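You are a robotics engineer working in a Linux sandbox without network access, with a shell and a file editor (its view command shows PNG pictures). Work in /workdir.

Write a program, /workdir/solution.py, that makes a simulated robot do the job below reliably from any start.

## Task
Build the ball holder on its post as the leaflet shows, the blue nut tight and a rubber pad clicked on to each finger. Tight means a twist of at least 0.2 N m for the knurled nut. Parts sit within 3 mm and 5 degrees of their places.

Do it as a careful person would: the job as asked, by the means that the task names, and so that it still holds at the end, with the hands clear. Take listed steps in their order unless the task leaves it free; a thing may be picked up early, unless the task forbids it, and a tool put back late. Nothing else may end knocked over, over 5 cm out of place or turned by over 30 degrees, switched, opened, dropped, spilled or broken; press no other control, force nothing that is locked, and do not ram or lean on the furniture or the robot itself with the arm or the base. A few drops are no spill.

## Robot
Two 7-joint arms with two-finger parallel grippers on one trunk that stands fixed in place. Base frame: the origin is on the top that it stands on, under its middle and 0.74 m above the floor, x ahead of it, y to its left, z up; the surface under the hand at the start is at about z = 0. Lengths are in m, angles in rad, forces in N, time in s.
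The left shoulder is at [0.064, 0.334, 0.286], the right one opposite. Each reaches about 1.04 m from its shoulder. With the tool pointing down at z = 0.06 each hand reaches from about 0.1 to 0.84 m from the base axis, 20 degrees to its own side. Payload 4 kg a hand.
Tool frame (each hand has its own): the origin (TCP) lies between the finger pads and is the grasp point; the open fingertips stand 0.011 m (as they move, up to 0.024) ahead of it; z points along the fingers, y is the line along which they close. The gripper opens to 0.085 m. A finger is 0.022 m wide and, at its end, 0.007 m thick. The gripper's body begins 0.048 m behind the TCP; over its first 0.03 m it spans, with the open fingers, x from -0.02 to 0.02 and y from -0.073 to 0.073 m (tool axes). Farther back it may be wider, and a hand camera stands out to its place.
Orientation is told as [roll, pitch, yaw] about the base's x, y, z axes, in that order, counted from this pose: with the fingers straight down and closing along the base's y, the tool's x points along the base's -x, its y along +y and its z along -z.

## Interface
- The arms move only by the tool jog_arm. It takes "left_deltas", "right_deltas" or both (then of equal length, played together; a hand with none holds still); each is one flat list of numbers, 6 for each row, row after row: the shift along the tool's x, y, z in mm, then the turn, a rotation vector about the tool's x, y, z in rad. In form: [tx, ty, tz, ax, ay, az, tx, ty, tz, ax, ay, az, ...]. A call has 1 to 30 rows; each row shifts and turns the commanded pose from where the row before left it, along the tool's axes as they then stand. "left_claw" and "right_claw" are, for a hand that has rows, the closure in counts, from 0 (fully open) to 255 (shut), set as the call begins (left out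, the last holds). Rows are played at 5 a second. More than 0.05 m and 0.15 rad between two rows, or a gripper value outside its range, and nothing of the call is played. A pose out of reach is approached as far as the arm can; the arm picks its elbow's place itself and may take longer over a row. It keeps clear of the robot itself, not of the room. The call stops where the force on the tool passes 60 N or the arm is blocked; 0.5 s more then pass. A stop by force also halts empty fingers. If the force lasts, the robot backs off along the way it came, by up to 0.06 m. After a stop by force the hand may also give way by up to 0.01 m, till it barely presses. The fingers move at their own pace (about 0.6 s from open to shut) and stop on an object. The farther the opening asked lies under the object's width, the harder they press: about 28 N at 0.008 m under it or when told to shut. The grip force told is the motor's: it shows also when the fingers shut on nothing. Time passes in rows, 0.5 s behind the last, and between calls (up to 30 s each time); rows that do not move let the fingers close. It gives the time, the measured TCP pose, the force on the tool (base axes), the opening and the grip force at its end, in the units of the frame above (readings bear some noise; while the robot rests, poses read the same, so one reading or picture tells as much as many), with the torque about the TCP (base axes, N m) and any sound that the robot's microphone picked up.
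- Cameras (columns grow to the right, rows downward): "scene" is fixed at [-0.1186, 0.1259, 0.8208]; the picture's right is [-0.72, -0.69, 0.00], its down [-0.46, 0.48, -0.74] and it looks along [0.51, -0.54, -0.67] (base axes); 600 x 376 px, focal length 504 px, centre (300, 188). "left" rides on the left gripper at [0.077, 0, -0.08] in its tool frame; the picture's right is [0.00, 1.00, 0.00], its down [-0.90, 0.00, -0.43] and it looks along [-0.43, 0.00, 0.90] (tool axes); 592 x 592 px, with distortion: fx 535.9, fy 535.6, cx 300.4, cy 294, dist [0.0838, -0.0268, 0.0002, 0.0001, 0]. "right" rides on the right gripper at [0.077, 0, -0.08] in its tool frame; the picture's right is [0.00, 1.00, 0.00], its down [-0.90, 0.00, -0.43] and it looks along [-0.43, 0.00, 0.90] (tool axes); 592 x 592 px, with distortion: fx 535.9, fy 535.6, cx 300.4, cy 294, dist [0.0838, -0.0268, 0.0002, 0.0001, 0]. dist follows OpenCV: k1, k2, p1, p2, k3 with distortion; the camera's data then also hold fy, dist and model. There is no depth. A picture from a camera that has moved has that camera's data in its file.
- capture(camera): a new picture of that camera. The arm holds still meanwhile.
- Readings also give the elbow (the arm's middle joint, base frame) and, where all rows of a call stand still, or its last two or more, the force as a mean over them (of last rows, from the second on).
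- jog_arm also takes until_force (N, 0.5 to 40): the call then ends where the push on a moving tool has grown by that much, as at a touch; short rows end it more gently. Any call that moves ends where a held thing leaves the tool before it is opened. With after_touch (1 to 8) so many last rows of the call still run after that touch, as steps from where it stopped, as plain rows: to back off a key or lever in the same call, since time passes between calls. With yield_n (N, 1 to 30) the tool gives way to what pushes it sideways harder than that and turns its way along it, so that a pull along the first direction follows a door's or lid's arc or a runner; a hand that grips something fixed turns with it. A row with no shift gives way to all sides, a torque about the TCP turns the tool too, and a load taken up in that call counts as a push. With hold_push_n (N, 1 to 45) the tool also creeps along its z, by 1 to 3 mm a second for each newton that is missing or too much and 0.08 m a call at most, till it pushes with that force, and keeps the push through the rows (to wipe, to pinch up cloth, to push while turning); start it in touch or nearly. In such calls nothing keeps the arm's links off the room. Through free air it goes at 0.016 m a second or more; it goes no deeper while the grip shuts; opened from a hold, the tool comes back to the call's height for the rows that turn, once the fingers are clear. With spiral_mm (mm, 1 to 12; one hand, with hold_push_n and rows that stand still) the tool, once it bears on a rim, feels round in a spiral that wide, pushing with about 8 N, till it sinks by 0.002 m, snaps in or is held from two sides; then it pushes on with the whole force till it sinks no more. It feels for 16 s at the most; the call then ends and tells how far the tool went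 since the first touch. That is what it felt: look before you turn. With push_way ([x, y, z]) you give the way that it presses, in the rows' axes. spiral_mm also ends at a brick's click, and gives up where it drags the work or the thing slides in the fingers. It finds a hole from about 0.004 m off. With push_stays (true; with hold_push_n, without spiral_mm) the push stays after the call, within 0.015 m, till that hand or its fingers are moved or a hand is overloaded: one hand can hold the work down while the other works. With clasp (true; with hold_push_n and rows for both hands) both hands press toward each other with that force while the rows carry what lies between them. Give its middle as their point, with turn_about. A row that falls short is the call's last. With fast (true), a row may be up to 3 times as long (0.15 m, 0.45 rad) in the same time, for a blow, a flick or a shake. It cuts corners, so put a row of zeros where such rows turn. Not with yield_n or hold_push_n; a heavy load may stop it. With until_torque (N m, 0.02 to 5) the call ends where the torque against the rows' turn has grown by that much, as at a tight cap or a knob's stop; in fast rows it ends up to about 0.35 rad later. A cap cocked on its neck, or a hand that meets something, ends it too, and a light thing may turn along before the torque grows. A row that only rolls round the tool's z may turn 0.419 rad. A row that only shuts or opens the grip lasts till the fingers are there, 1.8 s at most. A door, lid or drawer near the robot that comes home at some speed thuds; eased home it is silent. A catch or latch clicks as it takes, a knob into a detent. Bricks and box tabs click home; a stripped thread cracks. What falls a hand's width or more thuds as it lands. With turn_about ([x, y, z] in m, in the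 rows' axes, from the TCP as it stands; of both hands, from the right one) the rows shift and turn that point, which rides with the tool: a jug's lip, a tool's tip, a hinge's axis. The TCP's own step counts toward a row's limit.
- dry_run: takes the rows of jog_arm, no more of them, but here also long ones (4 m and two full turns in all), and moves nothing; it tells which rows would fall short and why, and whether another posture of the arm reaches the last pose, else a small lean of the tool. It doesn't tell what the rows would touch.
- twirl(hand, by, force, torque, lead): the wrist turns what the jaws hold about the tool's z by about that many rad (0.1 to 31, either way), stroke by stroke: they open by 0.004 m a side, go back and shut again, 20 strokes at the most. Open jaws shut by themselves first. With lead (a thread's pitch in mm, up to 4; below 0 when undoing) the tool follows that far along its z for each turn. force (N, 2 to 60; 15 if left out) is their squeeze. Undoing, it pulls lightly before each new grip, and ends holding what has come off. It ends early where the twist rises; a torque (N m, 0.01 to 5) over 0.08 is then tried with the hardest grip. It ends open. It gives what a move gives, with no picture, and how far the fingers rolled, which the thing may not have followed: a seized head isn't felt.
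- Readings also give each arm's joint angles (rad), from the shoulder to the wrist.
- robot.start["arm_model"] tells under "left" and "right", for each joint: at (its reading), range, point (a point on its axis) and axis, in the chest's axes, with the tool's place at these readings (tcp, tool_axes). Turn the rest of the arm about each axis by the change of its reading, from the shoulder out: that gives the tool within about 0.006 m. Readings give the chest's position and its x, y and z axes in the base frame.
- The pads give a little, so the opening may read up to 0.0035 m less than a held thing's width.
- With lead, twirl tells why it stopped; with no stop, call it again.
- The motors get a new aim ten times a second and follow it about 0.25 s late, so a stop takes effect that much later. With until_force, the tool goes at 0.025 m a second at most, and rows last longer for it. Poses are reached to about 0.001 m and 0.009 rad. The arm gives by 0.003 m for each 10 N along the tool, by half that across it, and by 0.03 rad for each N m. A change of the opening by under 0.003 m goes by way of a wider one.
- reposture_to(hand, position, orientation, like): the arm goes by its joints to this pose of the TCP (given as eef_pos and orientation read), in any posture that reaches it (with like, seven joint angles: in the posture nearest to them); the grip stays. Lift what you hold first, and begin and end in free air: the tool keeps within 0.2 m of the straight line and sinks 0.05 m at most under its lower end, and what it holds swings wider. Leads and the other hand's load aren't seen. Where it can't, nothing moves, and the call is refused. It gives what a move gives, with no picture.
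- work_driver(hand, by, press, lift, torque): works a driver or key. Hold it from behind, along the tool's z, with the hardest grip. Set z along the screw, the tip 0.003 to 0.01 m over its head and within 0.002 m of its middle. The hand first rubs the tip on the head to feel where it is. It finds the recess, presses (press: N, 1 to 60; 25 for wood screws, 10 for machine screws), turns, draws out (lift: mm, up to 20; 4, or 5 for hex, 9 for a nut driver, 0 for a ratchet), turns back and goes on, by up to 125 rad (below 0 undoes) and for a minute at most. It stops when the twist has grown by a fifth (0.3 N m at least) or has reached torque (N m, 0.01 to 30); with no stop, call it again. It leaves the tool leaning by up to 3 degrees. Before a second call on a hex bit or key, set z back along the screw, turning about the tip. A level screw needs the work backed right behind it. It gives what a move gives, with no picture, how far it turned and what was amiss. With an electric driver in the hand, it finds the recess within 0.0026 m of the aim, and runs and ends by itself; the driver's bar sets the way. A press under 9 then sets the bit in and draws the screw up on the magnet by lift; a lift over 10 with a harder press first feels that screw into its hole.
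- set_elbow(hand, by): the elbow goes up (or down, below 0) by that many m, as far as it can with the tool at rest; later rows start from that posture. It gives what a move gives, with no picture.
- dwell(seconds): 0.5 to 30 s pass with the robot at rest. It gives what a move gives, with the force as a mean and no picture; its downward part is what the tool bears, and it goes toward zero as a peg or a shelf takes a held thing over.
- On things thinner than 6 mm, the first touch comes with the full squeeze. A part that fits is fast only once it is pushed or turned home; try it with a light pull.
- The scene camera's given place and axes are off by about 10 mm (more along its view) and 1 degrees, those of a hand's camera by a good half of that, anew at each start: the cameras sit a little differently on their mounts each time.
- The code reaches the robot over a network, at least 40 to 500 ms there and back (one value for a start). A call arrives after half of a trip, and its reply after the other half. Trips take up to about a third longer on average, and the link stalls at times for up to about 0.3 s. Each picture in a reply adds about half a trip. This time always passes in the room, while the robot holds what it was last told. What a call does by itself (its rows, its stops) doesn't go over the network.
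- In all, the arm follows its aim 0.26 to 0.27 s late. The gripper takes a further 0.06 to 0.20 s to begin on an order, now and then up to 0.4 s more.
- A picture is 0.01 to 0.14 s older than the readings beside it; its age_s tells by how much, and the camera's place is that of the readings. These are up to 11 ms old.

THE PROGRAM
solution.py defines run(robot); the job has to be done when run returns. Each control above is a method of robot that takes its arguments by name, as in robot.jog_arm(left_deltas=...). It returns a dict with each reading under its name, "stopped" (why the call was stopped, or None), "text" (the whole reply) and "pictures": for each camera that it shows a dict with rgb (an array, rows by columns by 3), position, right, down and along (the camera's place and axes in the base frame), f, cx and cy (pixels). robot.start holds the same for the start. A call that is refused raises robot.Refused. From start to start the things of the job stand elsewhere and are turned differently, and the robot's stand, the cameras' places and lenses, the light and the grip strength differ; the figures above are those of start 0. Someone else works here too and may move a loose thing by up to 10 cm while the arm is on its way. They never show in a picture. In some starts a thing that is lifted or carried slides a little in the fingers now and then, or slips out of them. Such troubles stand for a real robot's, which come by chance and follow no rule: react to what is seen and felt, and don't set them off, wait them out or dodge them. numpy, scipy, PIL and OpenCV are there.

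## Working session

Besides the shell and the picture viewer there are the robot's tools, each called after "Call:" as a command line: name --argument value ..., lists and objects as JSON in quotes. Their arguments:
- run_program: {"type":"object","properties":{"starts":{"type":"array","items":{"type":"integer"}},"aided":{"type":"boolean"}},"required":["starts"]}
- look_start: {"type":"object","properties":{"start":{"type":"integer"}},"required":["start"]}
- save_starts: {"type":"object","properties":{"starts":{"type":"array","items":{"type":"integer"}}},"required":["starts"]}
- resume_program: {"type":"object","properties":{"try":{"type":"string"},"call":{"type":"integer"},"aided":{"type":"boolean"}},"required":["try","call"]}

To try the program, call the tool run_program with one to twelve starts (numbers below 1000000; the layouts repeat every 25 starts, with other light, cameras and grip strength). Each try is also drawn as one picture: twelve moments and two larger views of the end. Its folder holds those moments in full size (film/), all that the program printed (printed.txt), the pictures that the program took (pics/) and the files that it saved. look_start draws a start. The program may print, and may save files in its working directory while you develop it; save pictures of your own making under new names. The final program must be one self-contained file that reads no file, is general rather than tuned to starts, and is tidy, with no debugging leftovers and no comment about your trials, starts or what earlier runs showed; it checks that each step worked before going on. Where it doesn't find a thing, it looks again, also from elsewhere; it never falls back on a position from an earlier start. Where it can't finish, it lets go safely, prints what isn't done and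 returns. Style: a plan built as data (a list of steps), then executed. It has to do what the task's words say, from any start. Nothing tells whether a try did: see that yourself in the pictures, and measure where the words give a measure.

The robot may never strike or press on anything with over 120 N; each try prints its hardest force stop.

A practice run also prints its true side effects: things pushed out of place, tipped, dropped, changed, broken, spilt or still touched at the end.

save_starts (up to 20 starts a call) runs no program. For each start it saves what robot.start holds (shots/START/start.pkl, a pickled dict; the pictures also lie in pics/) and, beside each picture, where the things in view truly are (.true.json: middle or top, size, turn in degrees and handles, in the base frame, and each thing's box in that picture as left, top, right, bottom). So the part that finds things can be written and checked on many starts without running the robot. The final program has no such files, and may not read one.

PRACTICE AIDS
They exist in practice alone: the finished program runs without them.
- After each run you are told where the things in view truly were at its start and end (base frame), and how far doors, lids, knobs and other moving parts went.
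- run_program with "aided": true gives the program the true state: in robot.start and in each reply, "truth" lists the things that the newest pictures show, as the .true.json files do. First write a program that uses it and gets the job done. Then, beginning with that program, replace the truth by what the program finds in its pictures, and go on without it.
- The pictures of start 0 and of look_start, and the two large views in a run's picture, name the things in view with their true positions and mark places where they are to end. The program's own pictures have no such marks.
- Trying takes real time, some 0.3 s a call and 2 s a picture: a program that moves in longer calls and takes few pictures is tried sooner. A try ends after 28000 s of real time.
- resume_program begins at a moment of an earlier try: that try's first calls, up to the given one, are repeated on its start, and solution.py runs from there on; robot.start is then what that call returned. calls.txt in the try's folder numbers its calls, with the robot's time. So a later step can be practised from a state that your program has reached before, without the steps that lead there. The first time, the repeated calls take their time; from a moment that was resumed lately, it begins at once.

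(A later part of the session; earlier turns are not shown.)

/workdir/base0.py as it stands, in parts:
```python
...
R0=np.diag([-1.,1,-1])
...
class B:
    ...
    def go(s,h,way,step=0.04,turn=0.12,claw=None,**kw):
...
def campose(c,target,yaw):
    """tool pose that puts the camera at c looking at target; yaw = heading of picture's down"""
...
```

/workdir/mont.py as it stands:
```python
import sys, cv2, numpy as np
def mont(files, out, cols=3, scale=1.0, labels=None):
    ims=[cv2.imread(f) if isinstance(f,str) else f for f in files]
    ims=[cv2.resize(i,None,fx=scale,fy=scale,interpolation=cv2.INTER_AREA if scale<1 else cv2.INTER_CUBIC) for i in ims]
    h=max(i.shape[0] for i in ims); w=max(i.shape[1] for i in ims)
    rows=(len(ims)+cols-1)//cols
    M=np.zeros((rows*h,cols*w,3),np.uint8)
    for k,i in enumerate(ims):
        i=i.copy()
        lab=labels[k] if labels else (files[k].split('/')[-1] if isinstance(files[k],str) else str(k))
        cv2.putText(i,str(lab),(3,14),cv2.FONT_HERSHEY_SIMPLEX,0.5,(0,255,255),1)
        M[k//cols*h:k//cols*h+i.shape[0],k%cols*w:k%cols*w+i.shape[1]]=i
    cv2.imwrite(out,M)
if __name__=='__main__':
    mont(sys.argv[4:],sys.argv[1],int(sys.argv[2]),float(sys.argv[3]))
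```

View /workdir/view/a.png

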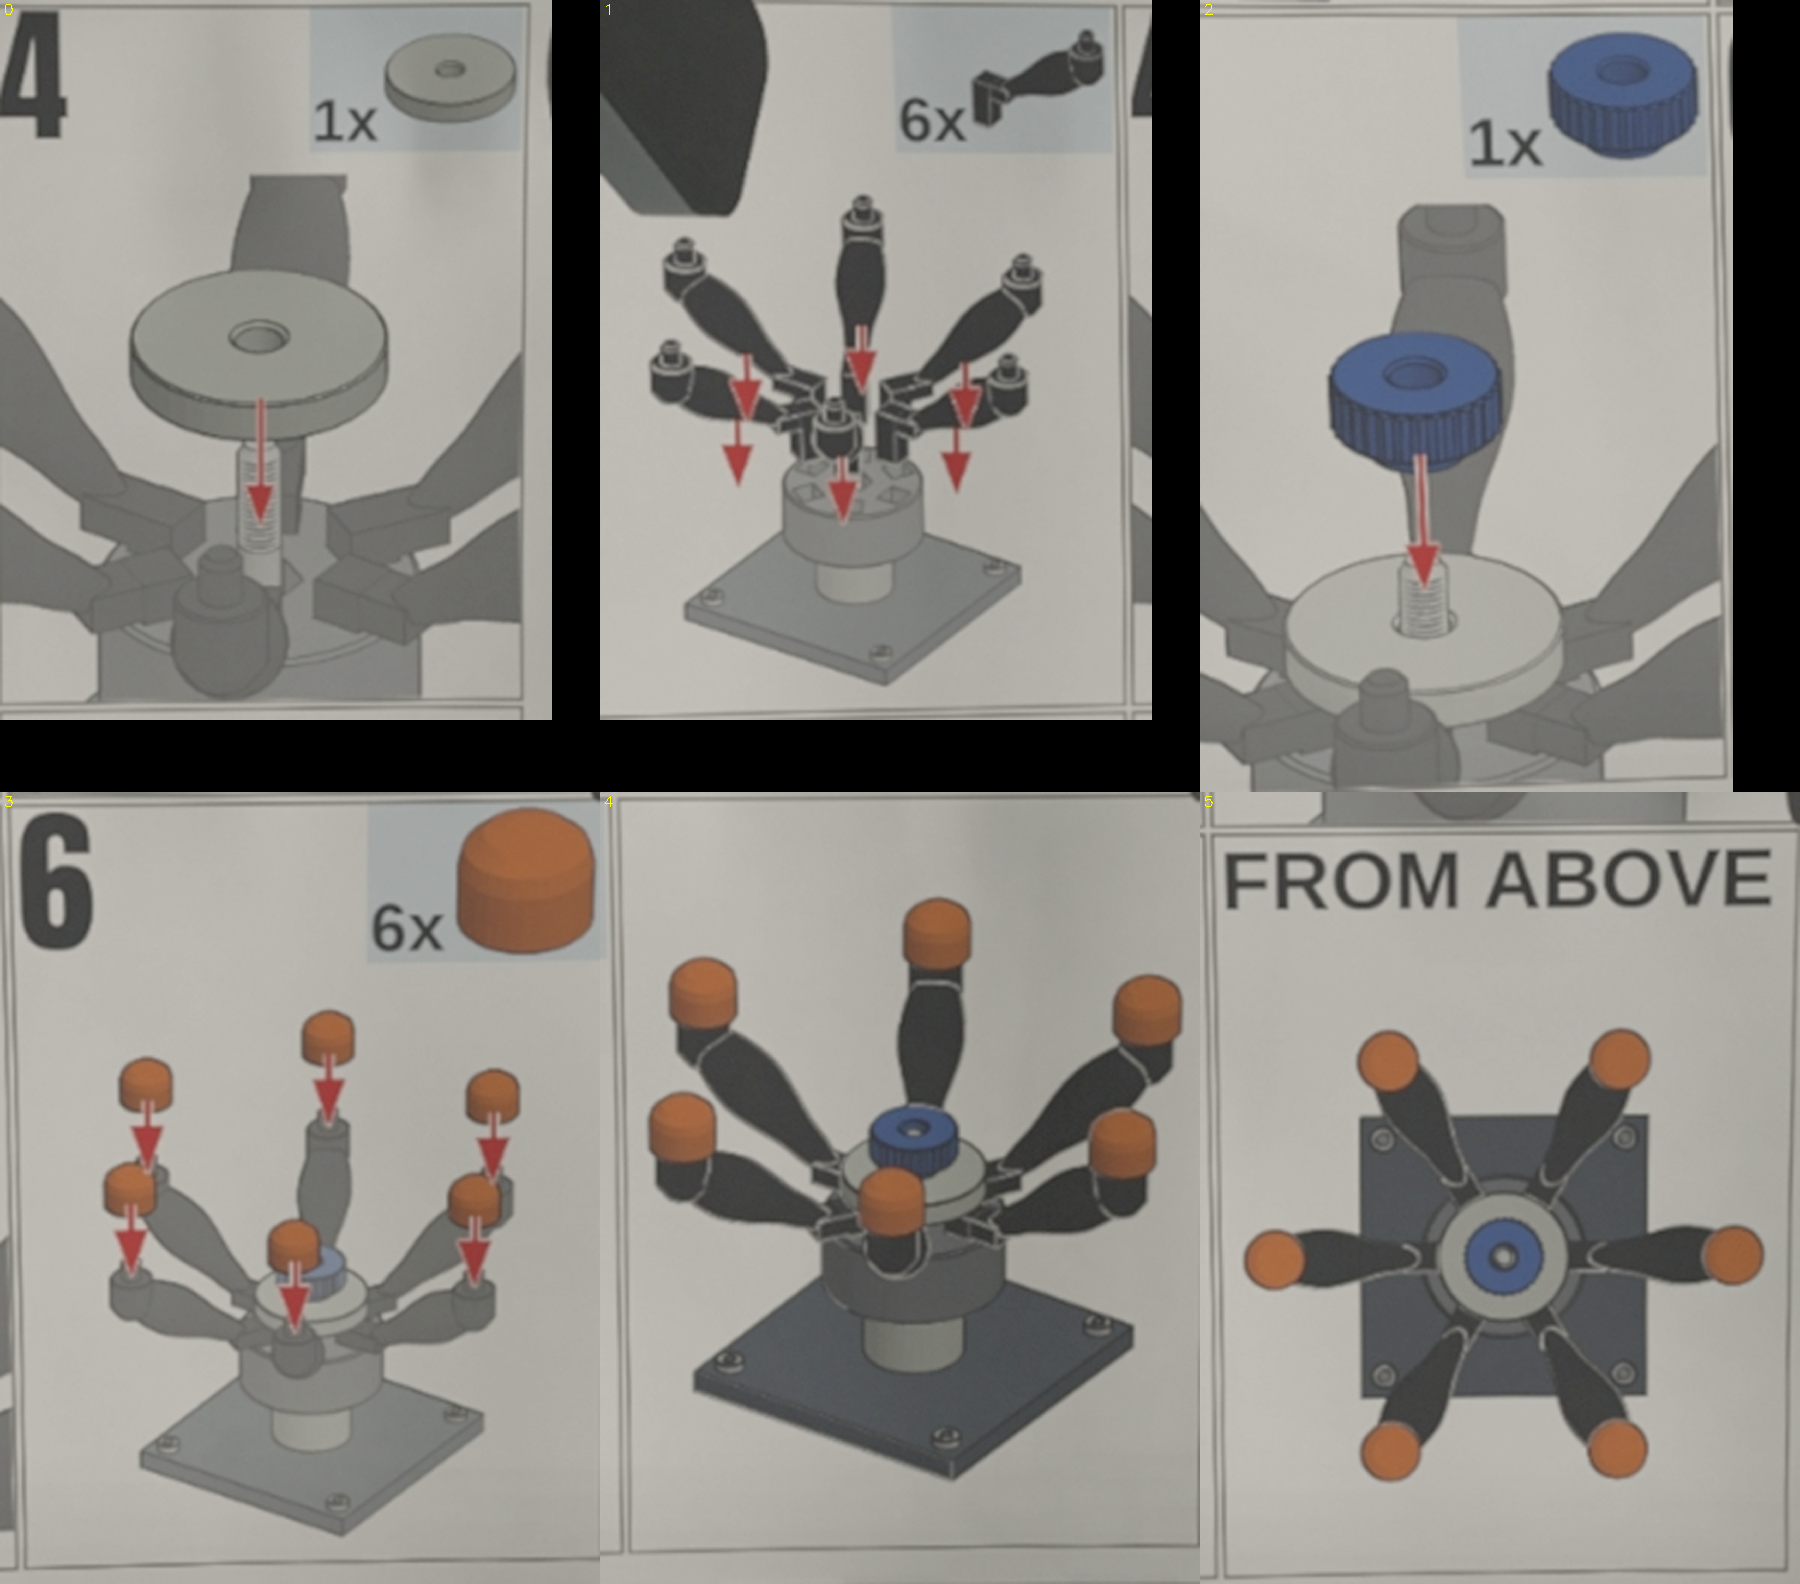

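```bash
cd /workdir; cat >> base0.py <<'E'
def orbit(t,dist,az,el):
    """camera at distance from target, standing at azimuth az (from the target), elevation el"""
    t=np.array(t,float); c=t+dist*np.array([np.cos(el)*np.cos(az),np.cos(el)*np.sin(az),np.sin(el)])
    return campose(c,t,az+np.pi)
LOG=[]
def snap(b,h,tag=''):
    r=b.r.capture(camera=h)
    LOG.append(dict(tag=tag,hand=h,pic=r['pictures'][h],read={k:v for k,v in b.last.items() if k not in('pictures','truth','text')},truth=r.get('truth')))
    pickle.dump(LOG,open('log.pkl','wb'))
    return r
E
cat base0.py > solution.py; cat >> solution.py <<'E'
def run(robot):
    b=B(robot); D=np.radians
    b.go('left',[([0.35,0.45,0.37],R0)])
    r=robot.dry_run(right_deltas=[0,0,0,0,0,-3.0]); print(r)
    r=robot.dry_run(right_deltas=[0,0,0,0,0,1.0]); print(r)
    def look(tag,t,dist,az,el):
        p,R=orbit(t,dist,D(az),D(el))
        b.go('right',[(p,R)]); b.last=robot.dwell(seconds=0.5); snap(b,'right',tag)
    P=[0.32,0.02,0.03]
    for dist,az,el in [(0.26,180,65),(0.24,220,50),(0.25,180,45),(0.26,150,85),(0.24,120,50),(0.26,90,75),(0.25,60,55),(0.26,20,80),(0.26,0,60),(0.26,-40,65),(0.26,0,85),(0.32,90,65)]:
        look('post',P,dist,az,el)
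    P=[0.288,0.136,0.02]
    for dist,az,el in [(0.22,90,80),(0.18,120,65),(0.18,180,80)]:
        look('hub',P,dist,az,el)
    b.go('right',[([0.40,0.05,0.2],R0)])
    P=[0.488,0.079,0.01]
    for dist,az,el in [(0.17,180,88),(0.17,180,55),(0.17,130,60),(0.17,80,88),(0.17,80,60)]:
        look('finger',P,dist,az,el)
    b.go('right',[([0.44,-0.03,0.2],R0)])
    P=[0.444,-0.03,0.01]
    for dist,az,el in [(0.16,180,88),(0.16,180,50)]:
        look('pad',P,dist,az,el)
    P=[0.39,-0.195,0.02]
    for dist,az,el in [(0.19,180,88),(0.19,180,55),(0.19,100,60)]:
        look('stand',P,dist,az,el)
    P=[0.254,-0.117,0.01]
    for dist,az,el in [(0.16,100,88),(0.16,60,45)]:
        look('nut',P,dist,az,el)
    P=[0.164,-0.194,0.01]
    for dist,az,el in [(0.17,30,88),(0.17,30,50)]:
        look('disc',P,dist,az,el)
    print(b.last['text'])
    for i in range(3):
        b.last=robot.jog_arm(right_deltas=[0]*6); print(b.last['right_eef_pos'],b.last['right_orientation'],b.last['clock'])
    for i in range(6):
        b.last=robot.jog_arm(right_deltas=[0.3,0,0,0,0,0]); print(b.last['right_eef_pos'],b.last['right_orientation'],b.last['clock'])
E
```

```text
(no output)
```

Call:
run_program --starts '[1]'

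```text
start 1: the program ran to its end; ended at 121 s after 101 calls; force stops 0; side effects: none; picture: runs/005_start1/film.png
truly, at the start (base frame, m): holder hub middle [0.288, 0.136, 0.013], turned -113.0 degrees; holder finger middle [0.106, 0.115, 0.009], turned 87.0 degrees; holder finger middle [0.349, 0.38, 0.01], turned 129.0 degrees; holder finger middle [0.131, -0.011, 0.01], turned -128.0 degrees; holder finger middle [0.488, 0.079, 0.009], turned -147.0 degrees; holder finger middle [0.236, 0.026, 0.011], turned 171.0 degrees; holder finger middle [0.489, -0.198, 0.009], turned -85.0 degrees; clamp disc middle [0.164, -0.194, 0.004], turned -160.0 degrees; knurled nut middle [0.254, -0.117, 0.008], turned -87.0 degrees; rubber pad middle [0.113, 0.268, 0.009], turned -131.0 degrees; rubber pad middle [0.218, 0.198, 0.009], turned 87.0 degrees; rubber pad middle [0.261, 0.22, 0.009], turned 64.0 degrees; rubber pad middle [0.31, -0.284, 0.009], turned -10.0 degrees; rubber pad middle [0.364, -0.314, 0.009], turned -170.0 degrees; rubber pad middle [0.444, -0.03, 0.009], turned 128.0 degrees; finger stand middle [0.39, -0.195, 0.011], turned -90.0 degrees
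truly, at the end (base frame, m): holder hub middle [0.288, 0.136, 0.013], turned -113.0 degrees; holder finger middle [0.106, 0.115, 0.009], turned 87.0 degrees; holder finger middle [0.349, 0.38, 0.01], turned 129.0 degrees; holder finger middle [0.131, -0.011, 0.01], turned -128.0 degrees; holder finger middle [0.488, 0.079, 0.009], turned -147.0 degrees; holder finger middle [0.236, 0.026, 0.011], turned 171.0 degrees; holder finger middle [0.489, -0.198, 0.009], turned -85.0 degrees; clamp disc middle [0.164, -0.194, 0.004], turned -160.0 degrees; knurled nut middle [0.254, -0.117, 0.008], turned -87.0 degrees; rubber pad middle [0.113, 0.268, 0.009], turned -131.0 degrees; rubber pad middle [0.218, 0.198, 0.009], turned 87.0 degrees; rubber pad middle [0.261, 0.22, 0.009], turned 64.0 degrees; rubber pad middle [0.444, -0.03, 0.009], turned 128.0 degrees; finger stand middle [0.39, -0.195, 0.011], turned -90.0 degrees; sight tube middle [0.288, 0.529, 0.038], turned 180.0 degrees; air coupling middle [0.37, 0.52, 0.024], turned -90.0 degrees
-0.649, 1.529, 0.386, 1.143, 2.15] F [-0.8, -0.1, -0.6] []
right t 82.8 err [1.6 1.4 2. ] [ 0.005  0.004 -0.002] q [0.234, 1.089, -0.635, 1.11, 0.304, 1.405, 2.374] F [-0.1, 0.1, 0.7] []
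right t 86.8 err [-0.5  0.9 -0.5] [-0.003  0.005 -0.003] q [0.562, 0.646, -0.328, 1.897, 0.742, 0.576, 1.707] F [-0.1, 0.2, 0.9] []
right t 90.3 err [-0.3  0.7  1.9] [-0.001 -0.003  0.004] q [-0.112, 0.817, -0.653, 1.597, 0.298, 1.251, 2.532] F [-0.2, -0.1, -0.1] []
right t 93.3 err [-1.2 -0.6 -1.4] [ 0.002 -0.001 -0.002] q [0.072, 0.372, -0.508, 2.283, 0.625, 0.461, 2.049] F [0.0, 0.0, -0.2] []
right t 97.8 err [1.1 0.4 0.3] [0.004 0.001 0.   ] q [0.335, 0.438, -0.187, 2.053, 0.234, 0.695, 1.056] F [-0.2, -0.6, 0.6] []
right t 101.5 err [-1.4 -0.7  1. ] [-0.004  0.002 -0.003] q [-0.314, 0.611, -0.778, 2.531, 0.192, 0.075, 1.201] F [-0.8, -0.1, -0.4] []
right t 106.2 err [ 0.3 -0.4 -0.5] [0.003 0.004 0.002] q [0.92, 0.602, 0.049, 1.988, 0.033, 0.888, 0.148] F [0.4, -0.1, 0.4] []
right t 109.1 err [66.9 55.7 -1.6] [-0.283  0.28   0.266] q [1.037, 0.323, 0.101, 2.532, 0.077, 0.281, -0.209] F [0.1, 0.1, -0.6] []
right t 111.9 err [ 0.2  0.  -0.8] [-0.     0.    -0.005] q [0.801, 0.374, 0.033, 2.428, -0.134, 0.59, -0.127] F [0.0, -0.8, -0.1] []
clock: 113.1
left_eef_pos: [0.3491, 0.4487, 0.37]
left_orientation: [0.0, 0.0, 0.0]
left_wrist_force: [-0.2, 1.0, 0.2]
left_mean force: [0.11, -0.26, 0.34]
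left_moment: [-0.02, 0.01, 0.0]
left_width: 0.0849
left_grip_force: 0.0
left_joint angles: [1.401, -0.445, 1.26, 1.684, 0.422, 1.599, 2.985]
left_elbow: [0.0411, 0.5037, 0.6666]
right_eef_pos: [0.1768, -0.1867, 0.0812]
right_orientation: [0.0, -0.253, -2.621]
right_wrist_force: [0.3, 0.3, 0.1]
right_mean force: [-0.07, -0.13, -0.23]
right_moment: [0.0, 0.04, 0.03]
right_width: 0.0852
right_grip_force: 0.0
right_joint angles: [0.801, 0.374, 0.033, 2.428, -0.133, 0.59, -0.127]
right_elbow: [0.1706, -0.2207, 0.6794]
chest position: [0.0001, -0.0, 0.2858]
chest axes: [[1.0, 0.0, 0.0], [0.0, 1.0, 0.0], [0.0, 0.0, 1.0]]
[0.1768, -0.1867, 0.0812] [0.0, -0.253, -2.62] 114.2
[0.1768, -0.1867, 0.0812] [0.0, -0.253, -2.62] 115.1
[0.1768, -0.1867, 0.0812] [0.0, -0.253, -2.62] 116.0
[0.1768, -0.1867, 0.0812] [0.0, -0.253, -2.62] 116.8
[0.1768, -0.1867, 0.0812] [0.0, -0.253, -2.62] 117.7
[0.1773, -0.1859, 0.0813] [0.0, -0.253, -2.621] 118.6
[0.1773, -0.1859, 0.0813] [0.0, -0.253, -2.62] 119.5
[0.1773, -0.1859, 0.0813] [0.0, -0.253, -2.62] 120.3
[0.1772, -0.1859, 0.0813] [0.0, -0.253, -2.62] 121.2
```

```bash
cd /workdir; head -c 6000 runs/005_start1/printed.txt; python3 mont.py view/a.png 4 0.75 $(ls runs/005_start1/pics/*right.png | tail -n +2 | head -16);  python3 mont.py view/b.png 4 0.75 $(ls runs/005_start1/pics/*right.png | tail -n +18)
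```

```text
left t 4.0 err [-0.6 -1.1 -0.1] [-0.002  0.    -0.002] q [1.401, -0.445, 1.264, 1.684, 0.421, 1.599, 2.986] F [0.5, -0.2, -0.1] []
{'stopped': None, 'text': 'right hand would fall short: row 1 (row 1: joint 6, 7 at its end (1 is at the shoulder); short by 0.001 m and 1.571 rad; another posture of the arm reaches the last pose)', 'right hand would fall short': 'row 1 (row 1: joint 6, 7 at its end (1 is at the shoulder); short by 0.001 m and 1.571 rad; another posture of the arm reaches the last pose)', 'pictures': {}}
{'stopped': None, 'text': 'every row is in reach', 'every row is in reach': '', 'pictures': {}}
right t 6.5 err [-1.6 -0.1  0.4] [-0.005  0.     0.004] q [0.464, 0.511, -0.77, 1.768, 0.4, 1.035, 1.765] F [0.1, -0.9, -0.1] []
right t 9.9 err [ 1.  -0.4 -0.7] [ 0.003 -0.     0.   ] q [0.335, 0.372, -0.876, 2.175, 0.731, 0.606, 2.11] F [0.6, 0.0, 0.0] []
right t 13.3 err [-1.   1.2  0.2] [ 0.002  0.002 -0.003] q [0.894, 0.429, -0.6, 2.025, 0.78, 0.88, 1.143] F [-0.5, 0.0, 0.1] []
right t 17.0 err [ 0.3 -1.4  1.5] [0.    0.001 0.002] q [0.164, 0.651, -0.784, 1.623, 0.099, 1.1, 1.721] F [1.2, 0.3, 0.5] []
right t 20.6 err [-0.4  2.1 -1.3] [ 0.003 -0.002 -0.001] q [0.967, 0.656, -0.358, 1.524, 0.431, 1.206, 0.621] F [-0.1, -0.2, 0.2] []
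right t 23.8 err [ 1.4 -0.1  0.5] [-0.005 -0.002 -0.006] q [0.55, 0.387, -0.41, 1.843, 0.065, 0.796, 0.604] F [-0.1, -0.8, 0.3] []
right t 27.1 err [-1.2  0.2  1.1] [ 0.001 -0.001  0.005] q [0.852, 0.675, -0.182, 1.37, 0.127, 1.271, 0.002] F [0.1, 0.4, 0.3] []
right t 30.6 err [ 0.7 -0.9  0.4] [0.006 0.008 0.001] q [1.098, 0.291, 0.054, 1.974, 0.237, 0.681, -0.869] F [-0.6, -0.1, -0.8] []
right t 33.6 err [ 0.7 -0.2 -0.3] [-0.    -0.006 -0.002] q [0.864, 0.522, 0.079, 1.585, -0.103, 1.087, -0.745] F [0.7, -0.1, 0.0] []
right t 36.9 err [-1.1 -0.1  1. ] [-0.003 -0.    -0.005] q [1.052, 0.428, 0.271, 1.74, -0.12, 0.993, -1.443] F [-0.6, -1.0, 0.1] []
right t 40.4 err [0.6 0.8 0.1] [-0.    -0.    -0.002] q [1.393, 0.333, 0.236, 1.96, 0.374, 0.75, -1.438] F [-0.7, 0.7, -0.5] []
right t 45.3 err [-1.6  0.2 -0.2] [ 0.007 -0.005  0.006] q [0.826, 0.478, -0.272, 1.477, 0.129, 1.189, 0.461] F [0.1, -0.3, -0.3] []
right t 48.0 err [ 1.2 -1.1  3. ] [-0.011 -0.     0.005] q [0.803, 0.532, -0.304, 1.796, 0.038, 0.607, 0.497] F [0.2, -0.4, 0.4] []
right t 51.0 err [-0.  -0.  -3.4] [ 0.002 -0.001  0.   ] q [0.913, 0.735, -0.326, 1.539, 0.269, 0.906, 0.768] F [0.1, -0.4, -0.9] []
right t 54.9 err [ 0.3 -0.2  0.2] [ 0.002  0.003 -0.003] q [0.592, 0.956, -0.73, 1.306, 0.358, 1.183, 1.873] F [-0.4, -0.9, -0.1] []
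right t 58.5 err [-1.   3.5 -0.5] [-0.001 -0.002  0.002] q [0.443, 0.679, -0.712, 1.415, 0.454, 1.215, 1.939] F [0.1, 0.7, -0.7] []
right t 61.2 err [ 1.2 -2.6  1. ] [ 0.002 -0.002 -0.003] q [0.487, 1.326, -0.682, 0.45, 0.377, 1.754, 2.361] F [-0.6, 0.1, 0.1] []
right t 65.1 err [-0.4  1.   0.1] [-0.     0.004  0.   ] q [0.557, 0.871, -0.517, 1.408, 0.658, 0.934, 1.852] F [-0.5, -0.5, -0.6] []
right t 68.9 err [-0.  -0.9 -1.2] [-0.004 -0.001  0.001] q [0.634, 0.916, -0.354, 1.222, 0.408, 1.086, 1.21] F [0.3, 0.4, -0.5] []
right t 72.7 err [ 0.5 -0.   0.1] [ 0.001 -0.005 -0.002] q [0.284, 0.771, -0.44, 1.733, 0.014, 0.396, 0.817] F [-0.2, -1.2, 0.2] []
right t 76.0 err [-0.  -0.3 -0.7] [ 0.003  0.009 -0.   ] q [0.717, 0.934, -0.14, 1.129, 0.162, 1.157, 0.522] F [0.6, -1.1, -0.3] []
right t 81.3 err [ 0.  -1.2 -1.2] [ 0.    -0.004  0.002] q [0.267, 0.597, -0.649, 1.529, 0.386, 1.143, 2.15] F [-0.8, -0.1, -0.6] []
right t 82.8 err [1.6 1.4 2. ] [ 0.005  0.004 -0.002] q [0.234, 1.089, -0.635, 1.11, 0.304, 1.405, 2.374] F [-0.1, 0.1, 0.7] []
right t 86.8 err [-0.5  0.9 -0.5] [-0.003  0.005 -0.003] q [0.562, 0.646, -0.328, 1.897, 0.742, 0.576, 1.707] F [-0.1, 0.2, 0.9] []
right t 90.3 err [-0.3  0.7  1.9] [-0.001 -0.003  0.004] q [-0.112, 0.817, -0.653, 1.597, 0.298, 1.251, 2.532] F [-0.2, -0.1, -0.1] []
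right t 93.3 err [-1.2 -0.6 -1.4] [ 0.002 -0.001 -0.002] q [0.072, 0.372, -0.508, 2.283, 0.625, 0.461, 2.049] F [0.0, 0.0, -0.2] []
right t 97.8 err [1.1 0.4 0.3] [0.004 0.001 0.   ] q [0.335, 0.438, -0.187, 2.053, 0.234, 0.695, 1.056] F [-0.2, -0.6, 0.6] []
right t 101.5 err [-1.4 -0.7  1. ] [-0.004  0.002 -0.003] q [-0.314, 0.611, -0.778, 2.531, 0.192, 0.075, 1.201] F [-0.8, -0.1, -0.4] []
right t 106.2 err [ 0.3 -0.4 -0.5] [0.003 0.004 0.002] q [0.92, 0.602, 0.049, 1.988, 0.033, 0.888, 0.148] F [0.4, -0.1, 0.4] []
right t 109.1 err [66.9 55.7 -1.6] [-0.283  0.28   0.266] q [1.037, 0.323, 0.101, 2.532, 0.077, 0.281, -0.209] F [0.1, 0.1, -0.6] []
right t 111.9 err [ 0.2  0.  -0.8] [-0.     0.    -0.005] q [0.801, 0.374, 0.033, 2.428, -0.134, 0.59, -0.127] F [0.0, -0.8, -0.1] []
clock: 113.1
left_eef_pos: [0.3491, 0.4487, 0.37]
left_orientation: [0.0, 0.0, 0.0]
left_wrist_force: [-0.2, 1.0, 0.2]
left_mean force: [0.11, -0.26, 0.34]
left_moment: [-0.02, 0.01, 0.0]
left_width: 0.0849
left_grip_force: 0.0
left_joint angles: [1.401, -0.445, 1.26, 1.684, 0.422, 1.599, 2.985]
left_elbow: [0.0411, 0.5037, 0.6666]
right_eef_pos: [0.1768, -0.1867, 0.0812]
right_orientation: [0.0, -0.253, -2.621]
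right_wrist_force: [0.3, 0.3, 0.1]
right_mean force: [-0.07, -0.13, -0.23]
right_moment: [0.0, 0.04, 0.03]
right_width: 0.0852
right_grip_force: 0.0
right_joint angles: [0.801, 0.374, 0.033, 2.428, -0.133, 0.59, -0.127]
right_elbow: [0.1706, -0.2207, 0.6794]
chest position: [0.0001, -0.0, 0.2858]
chest axes: [[1.0, 0.0, 0.0], [0.0, 1.0, 0.0], [0.0, 0.0, 1.0]]
[0.1768, -0.1867, 0.0812] [0.0, -0.253, -2.62] 114.2
[0.1768, -0.1867, 0.0812] [0.0, -0.253, -2.62] 115.1
[0.1768, -0.1867, 0.0812] [0.0, -0.253, -2.62] 116.0
[0.1768, -0.1867, 0.0812] [0.0, -0.253, -2.62] 116.8
[0.1768, -0.1867, 0.0812] [0.0, -0.253, -2.62] 117.7
[0.1773, -0.1859, 0.0813] [0.0, -0.253, -2.621] 118.6
[0.1773, -0.1859, 0.0813] [0.0, -0.253, -2.62] 119.5
[0.1773, -0.1859, 0.0813] [0.0, -0.253, -2.62] 120.3
[0.1772, -0.1859, 0.0813] [0.0, -0.253, -2.62] 121.2
```

View /workdir/view/a.png

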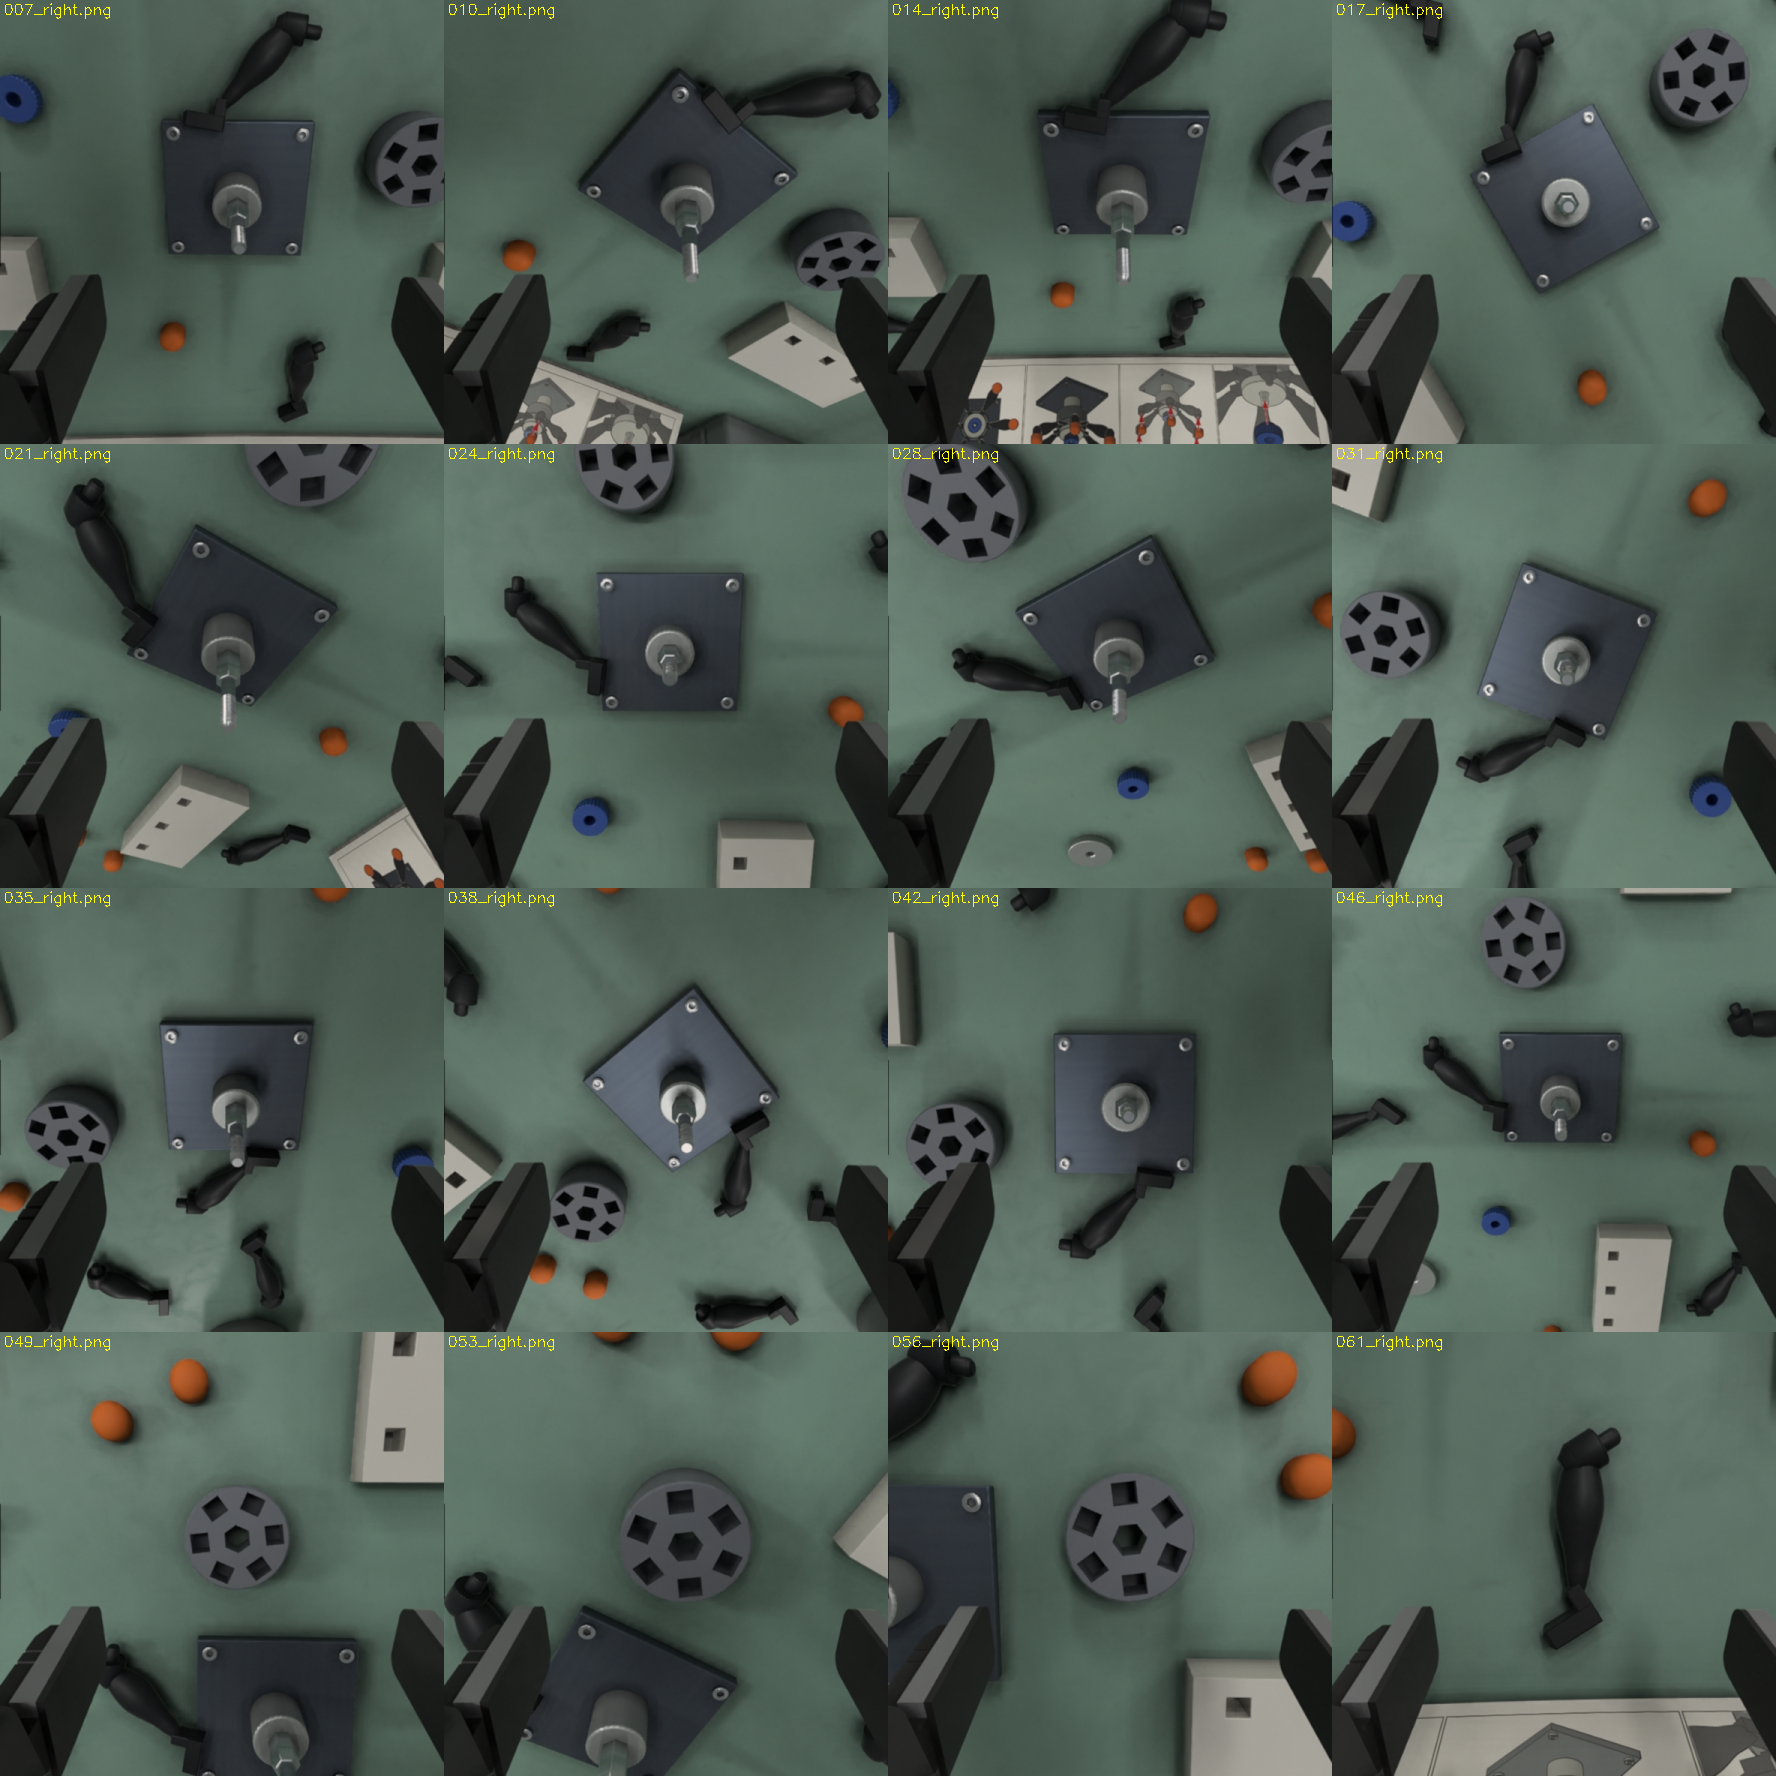

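View /workdir/view/b.png

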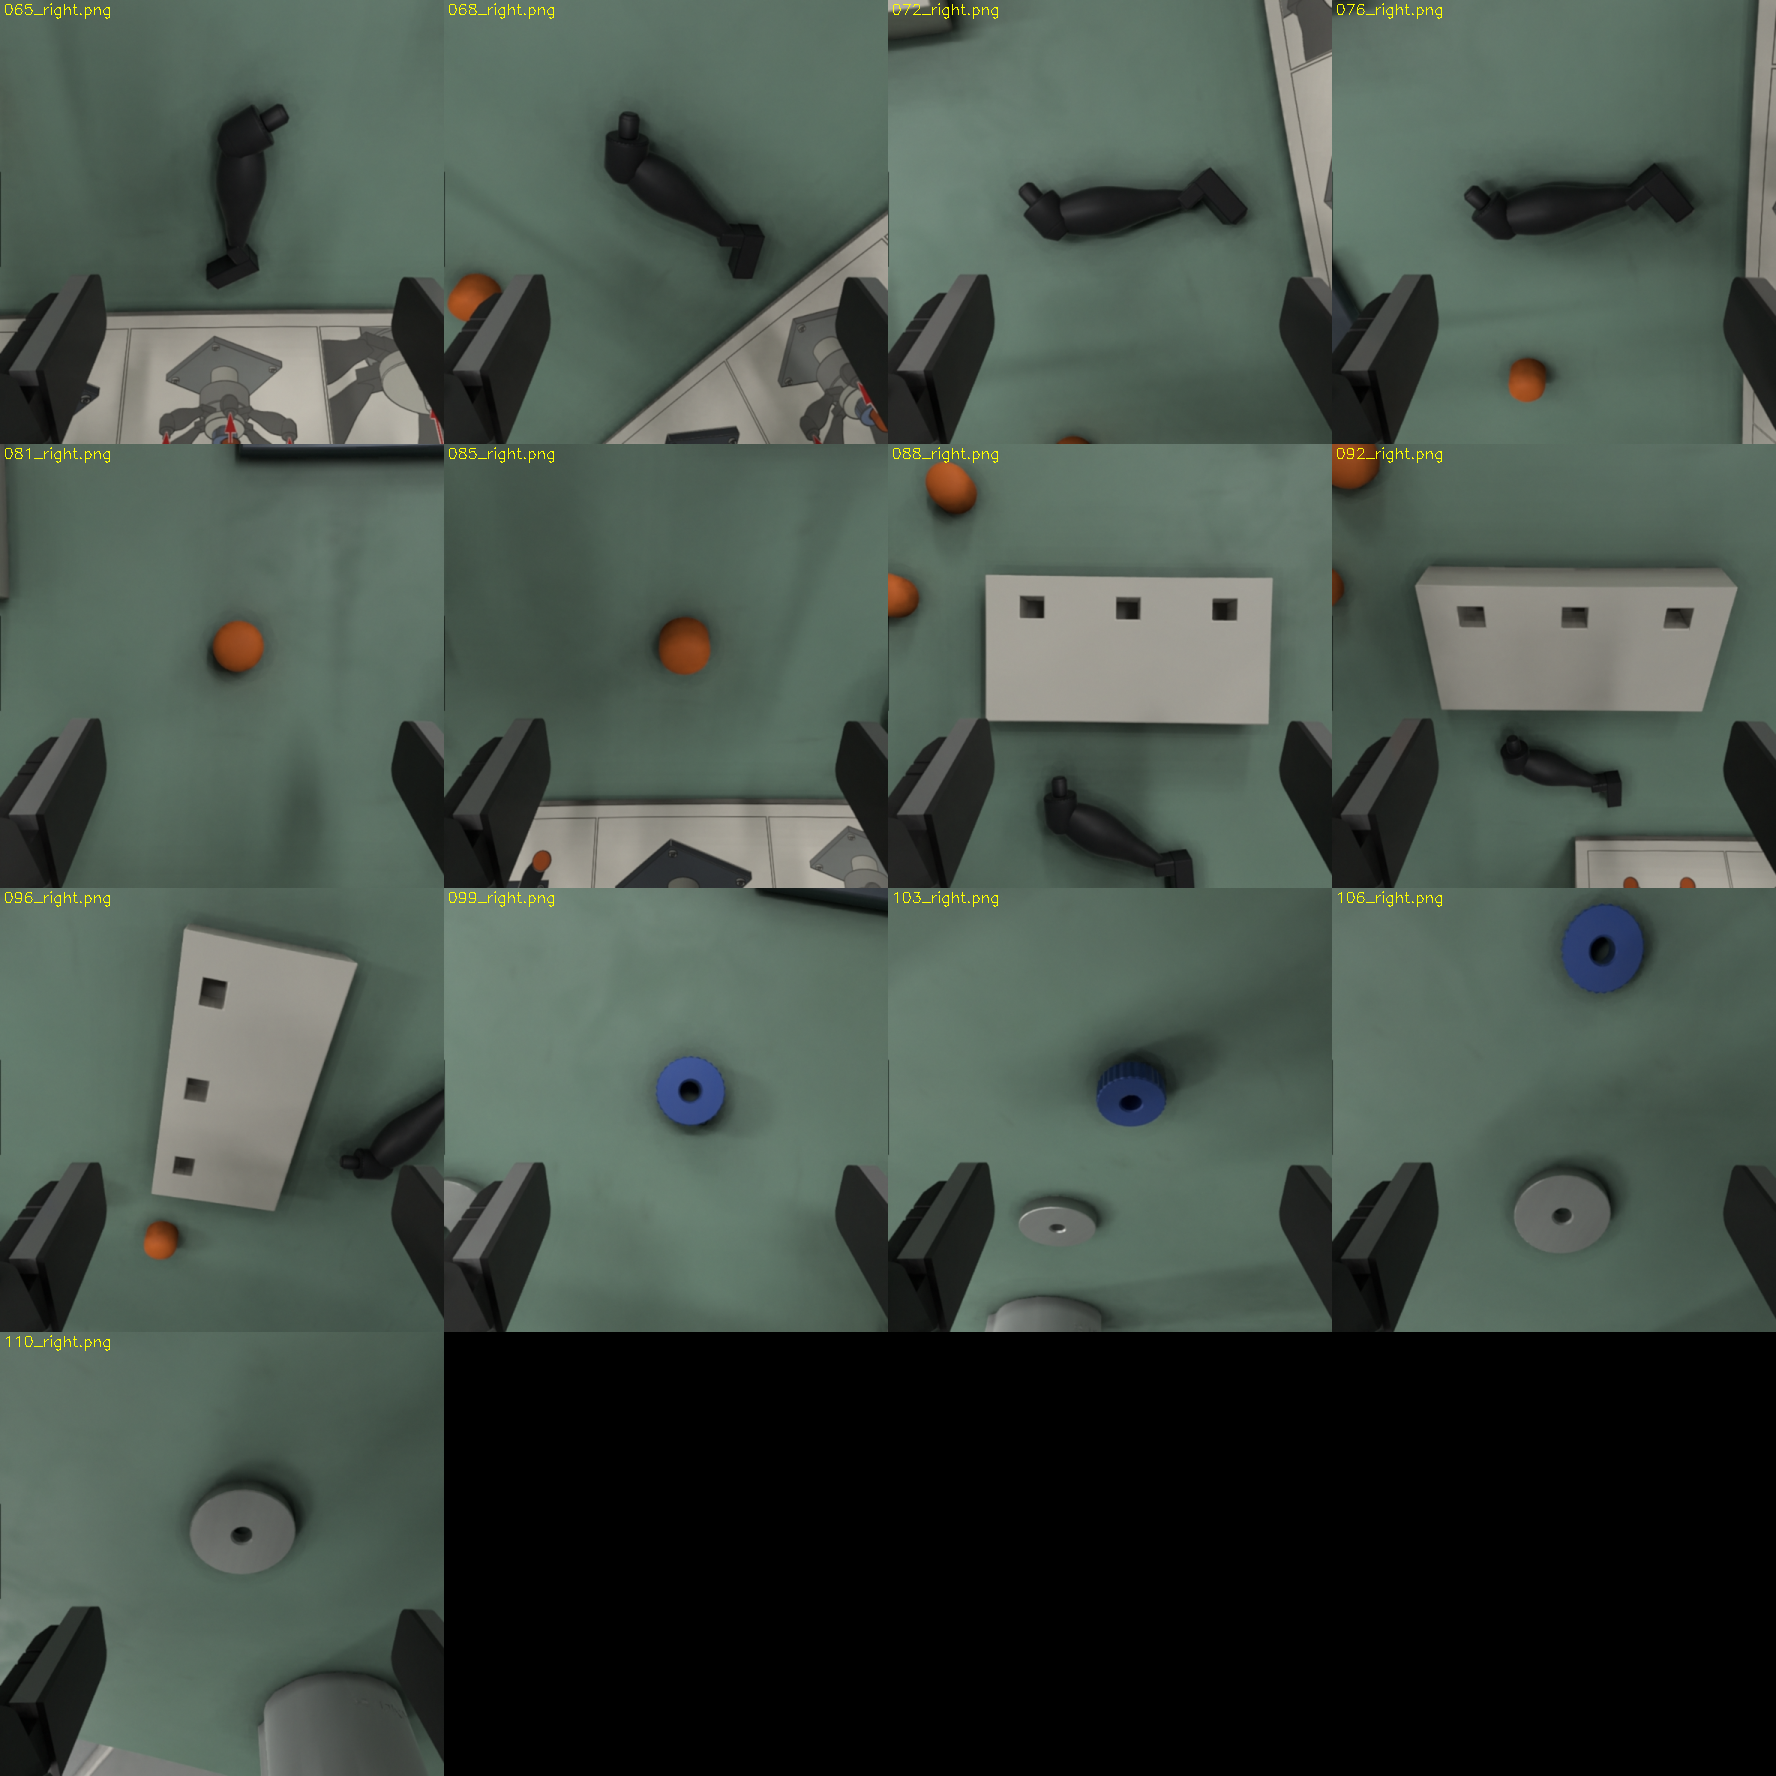

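```bash
cd /workdir; cat > zoom.py <<'E'
import cv2,numpy as np
def z(im,x0,y0,w,h,s=4,g=0.55):
    if isinstance(im,str): im=cv2.imread(im)
    i=im[y0:y0+h,x0:x0+w]
    i=(255*(i/255.)**g).astype(np.uint8)
    return cv2.resize(i,None,fx=s,fy=s,interpolation=cv2.INTER_CUBIC)
E
python3 -c "
from zoom import *
P='runs/005_start1/pics/%03d_right.png'
a=z(P%72,160,205,335,130,4.4)
b=z(P%76,160,205,335,130,4.4)
c=np.hstack([z(P%14,260,200,110,200,3.4,0.8),z(P%35,260,215,110,200,3.4,0.8),z(P%53,225,170,200,200,3.4,0.7)])
W=a.shape[1]
c=np.pad(c,((0,0),(0,W-c.shape[1]),(0,0)))
cv2.imwrite('view/a.png',np.vstack([a,b,c]))
"
```

```text
(no output)
```

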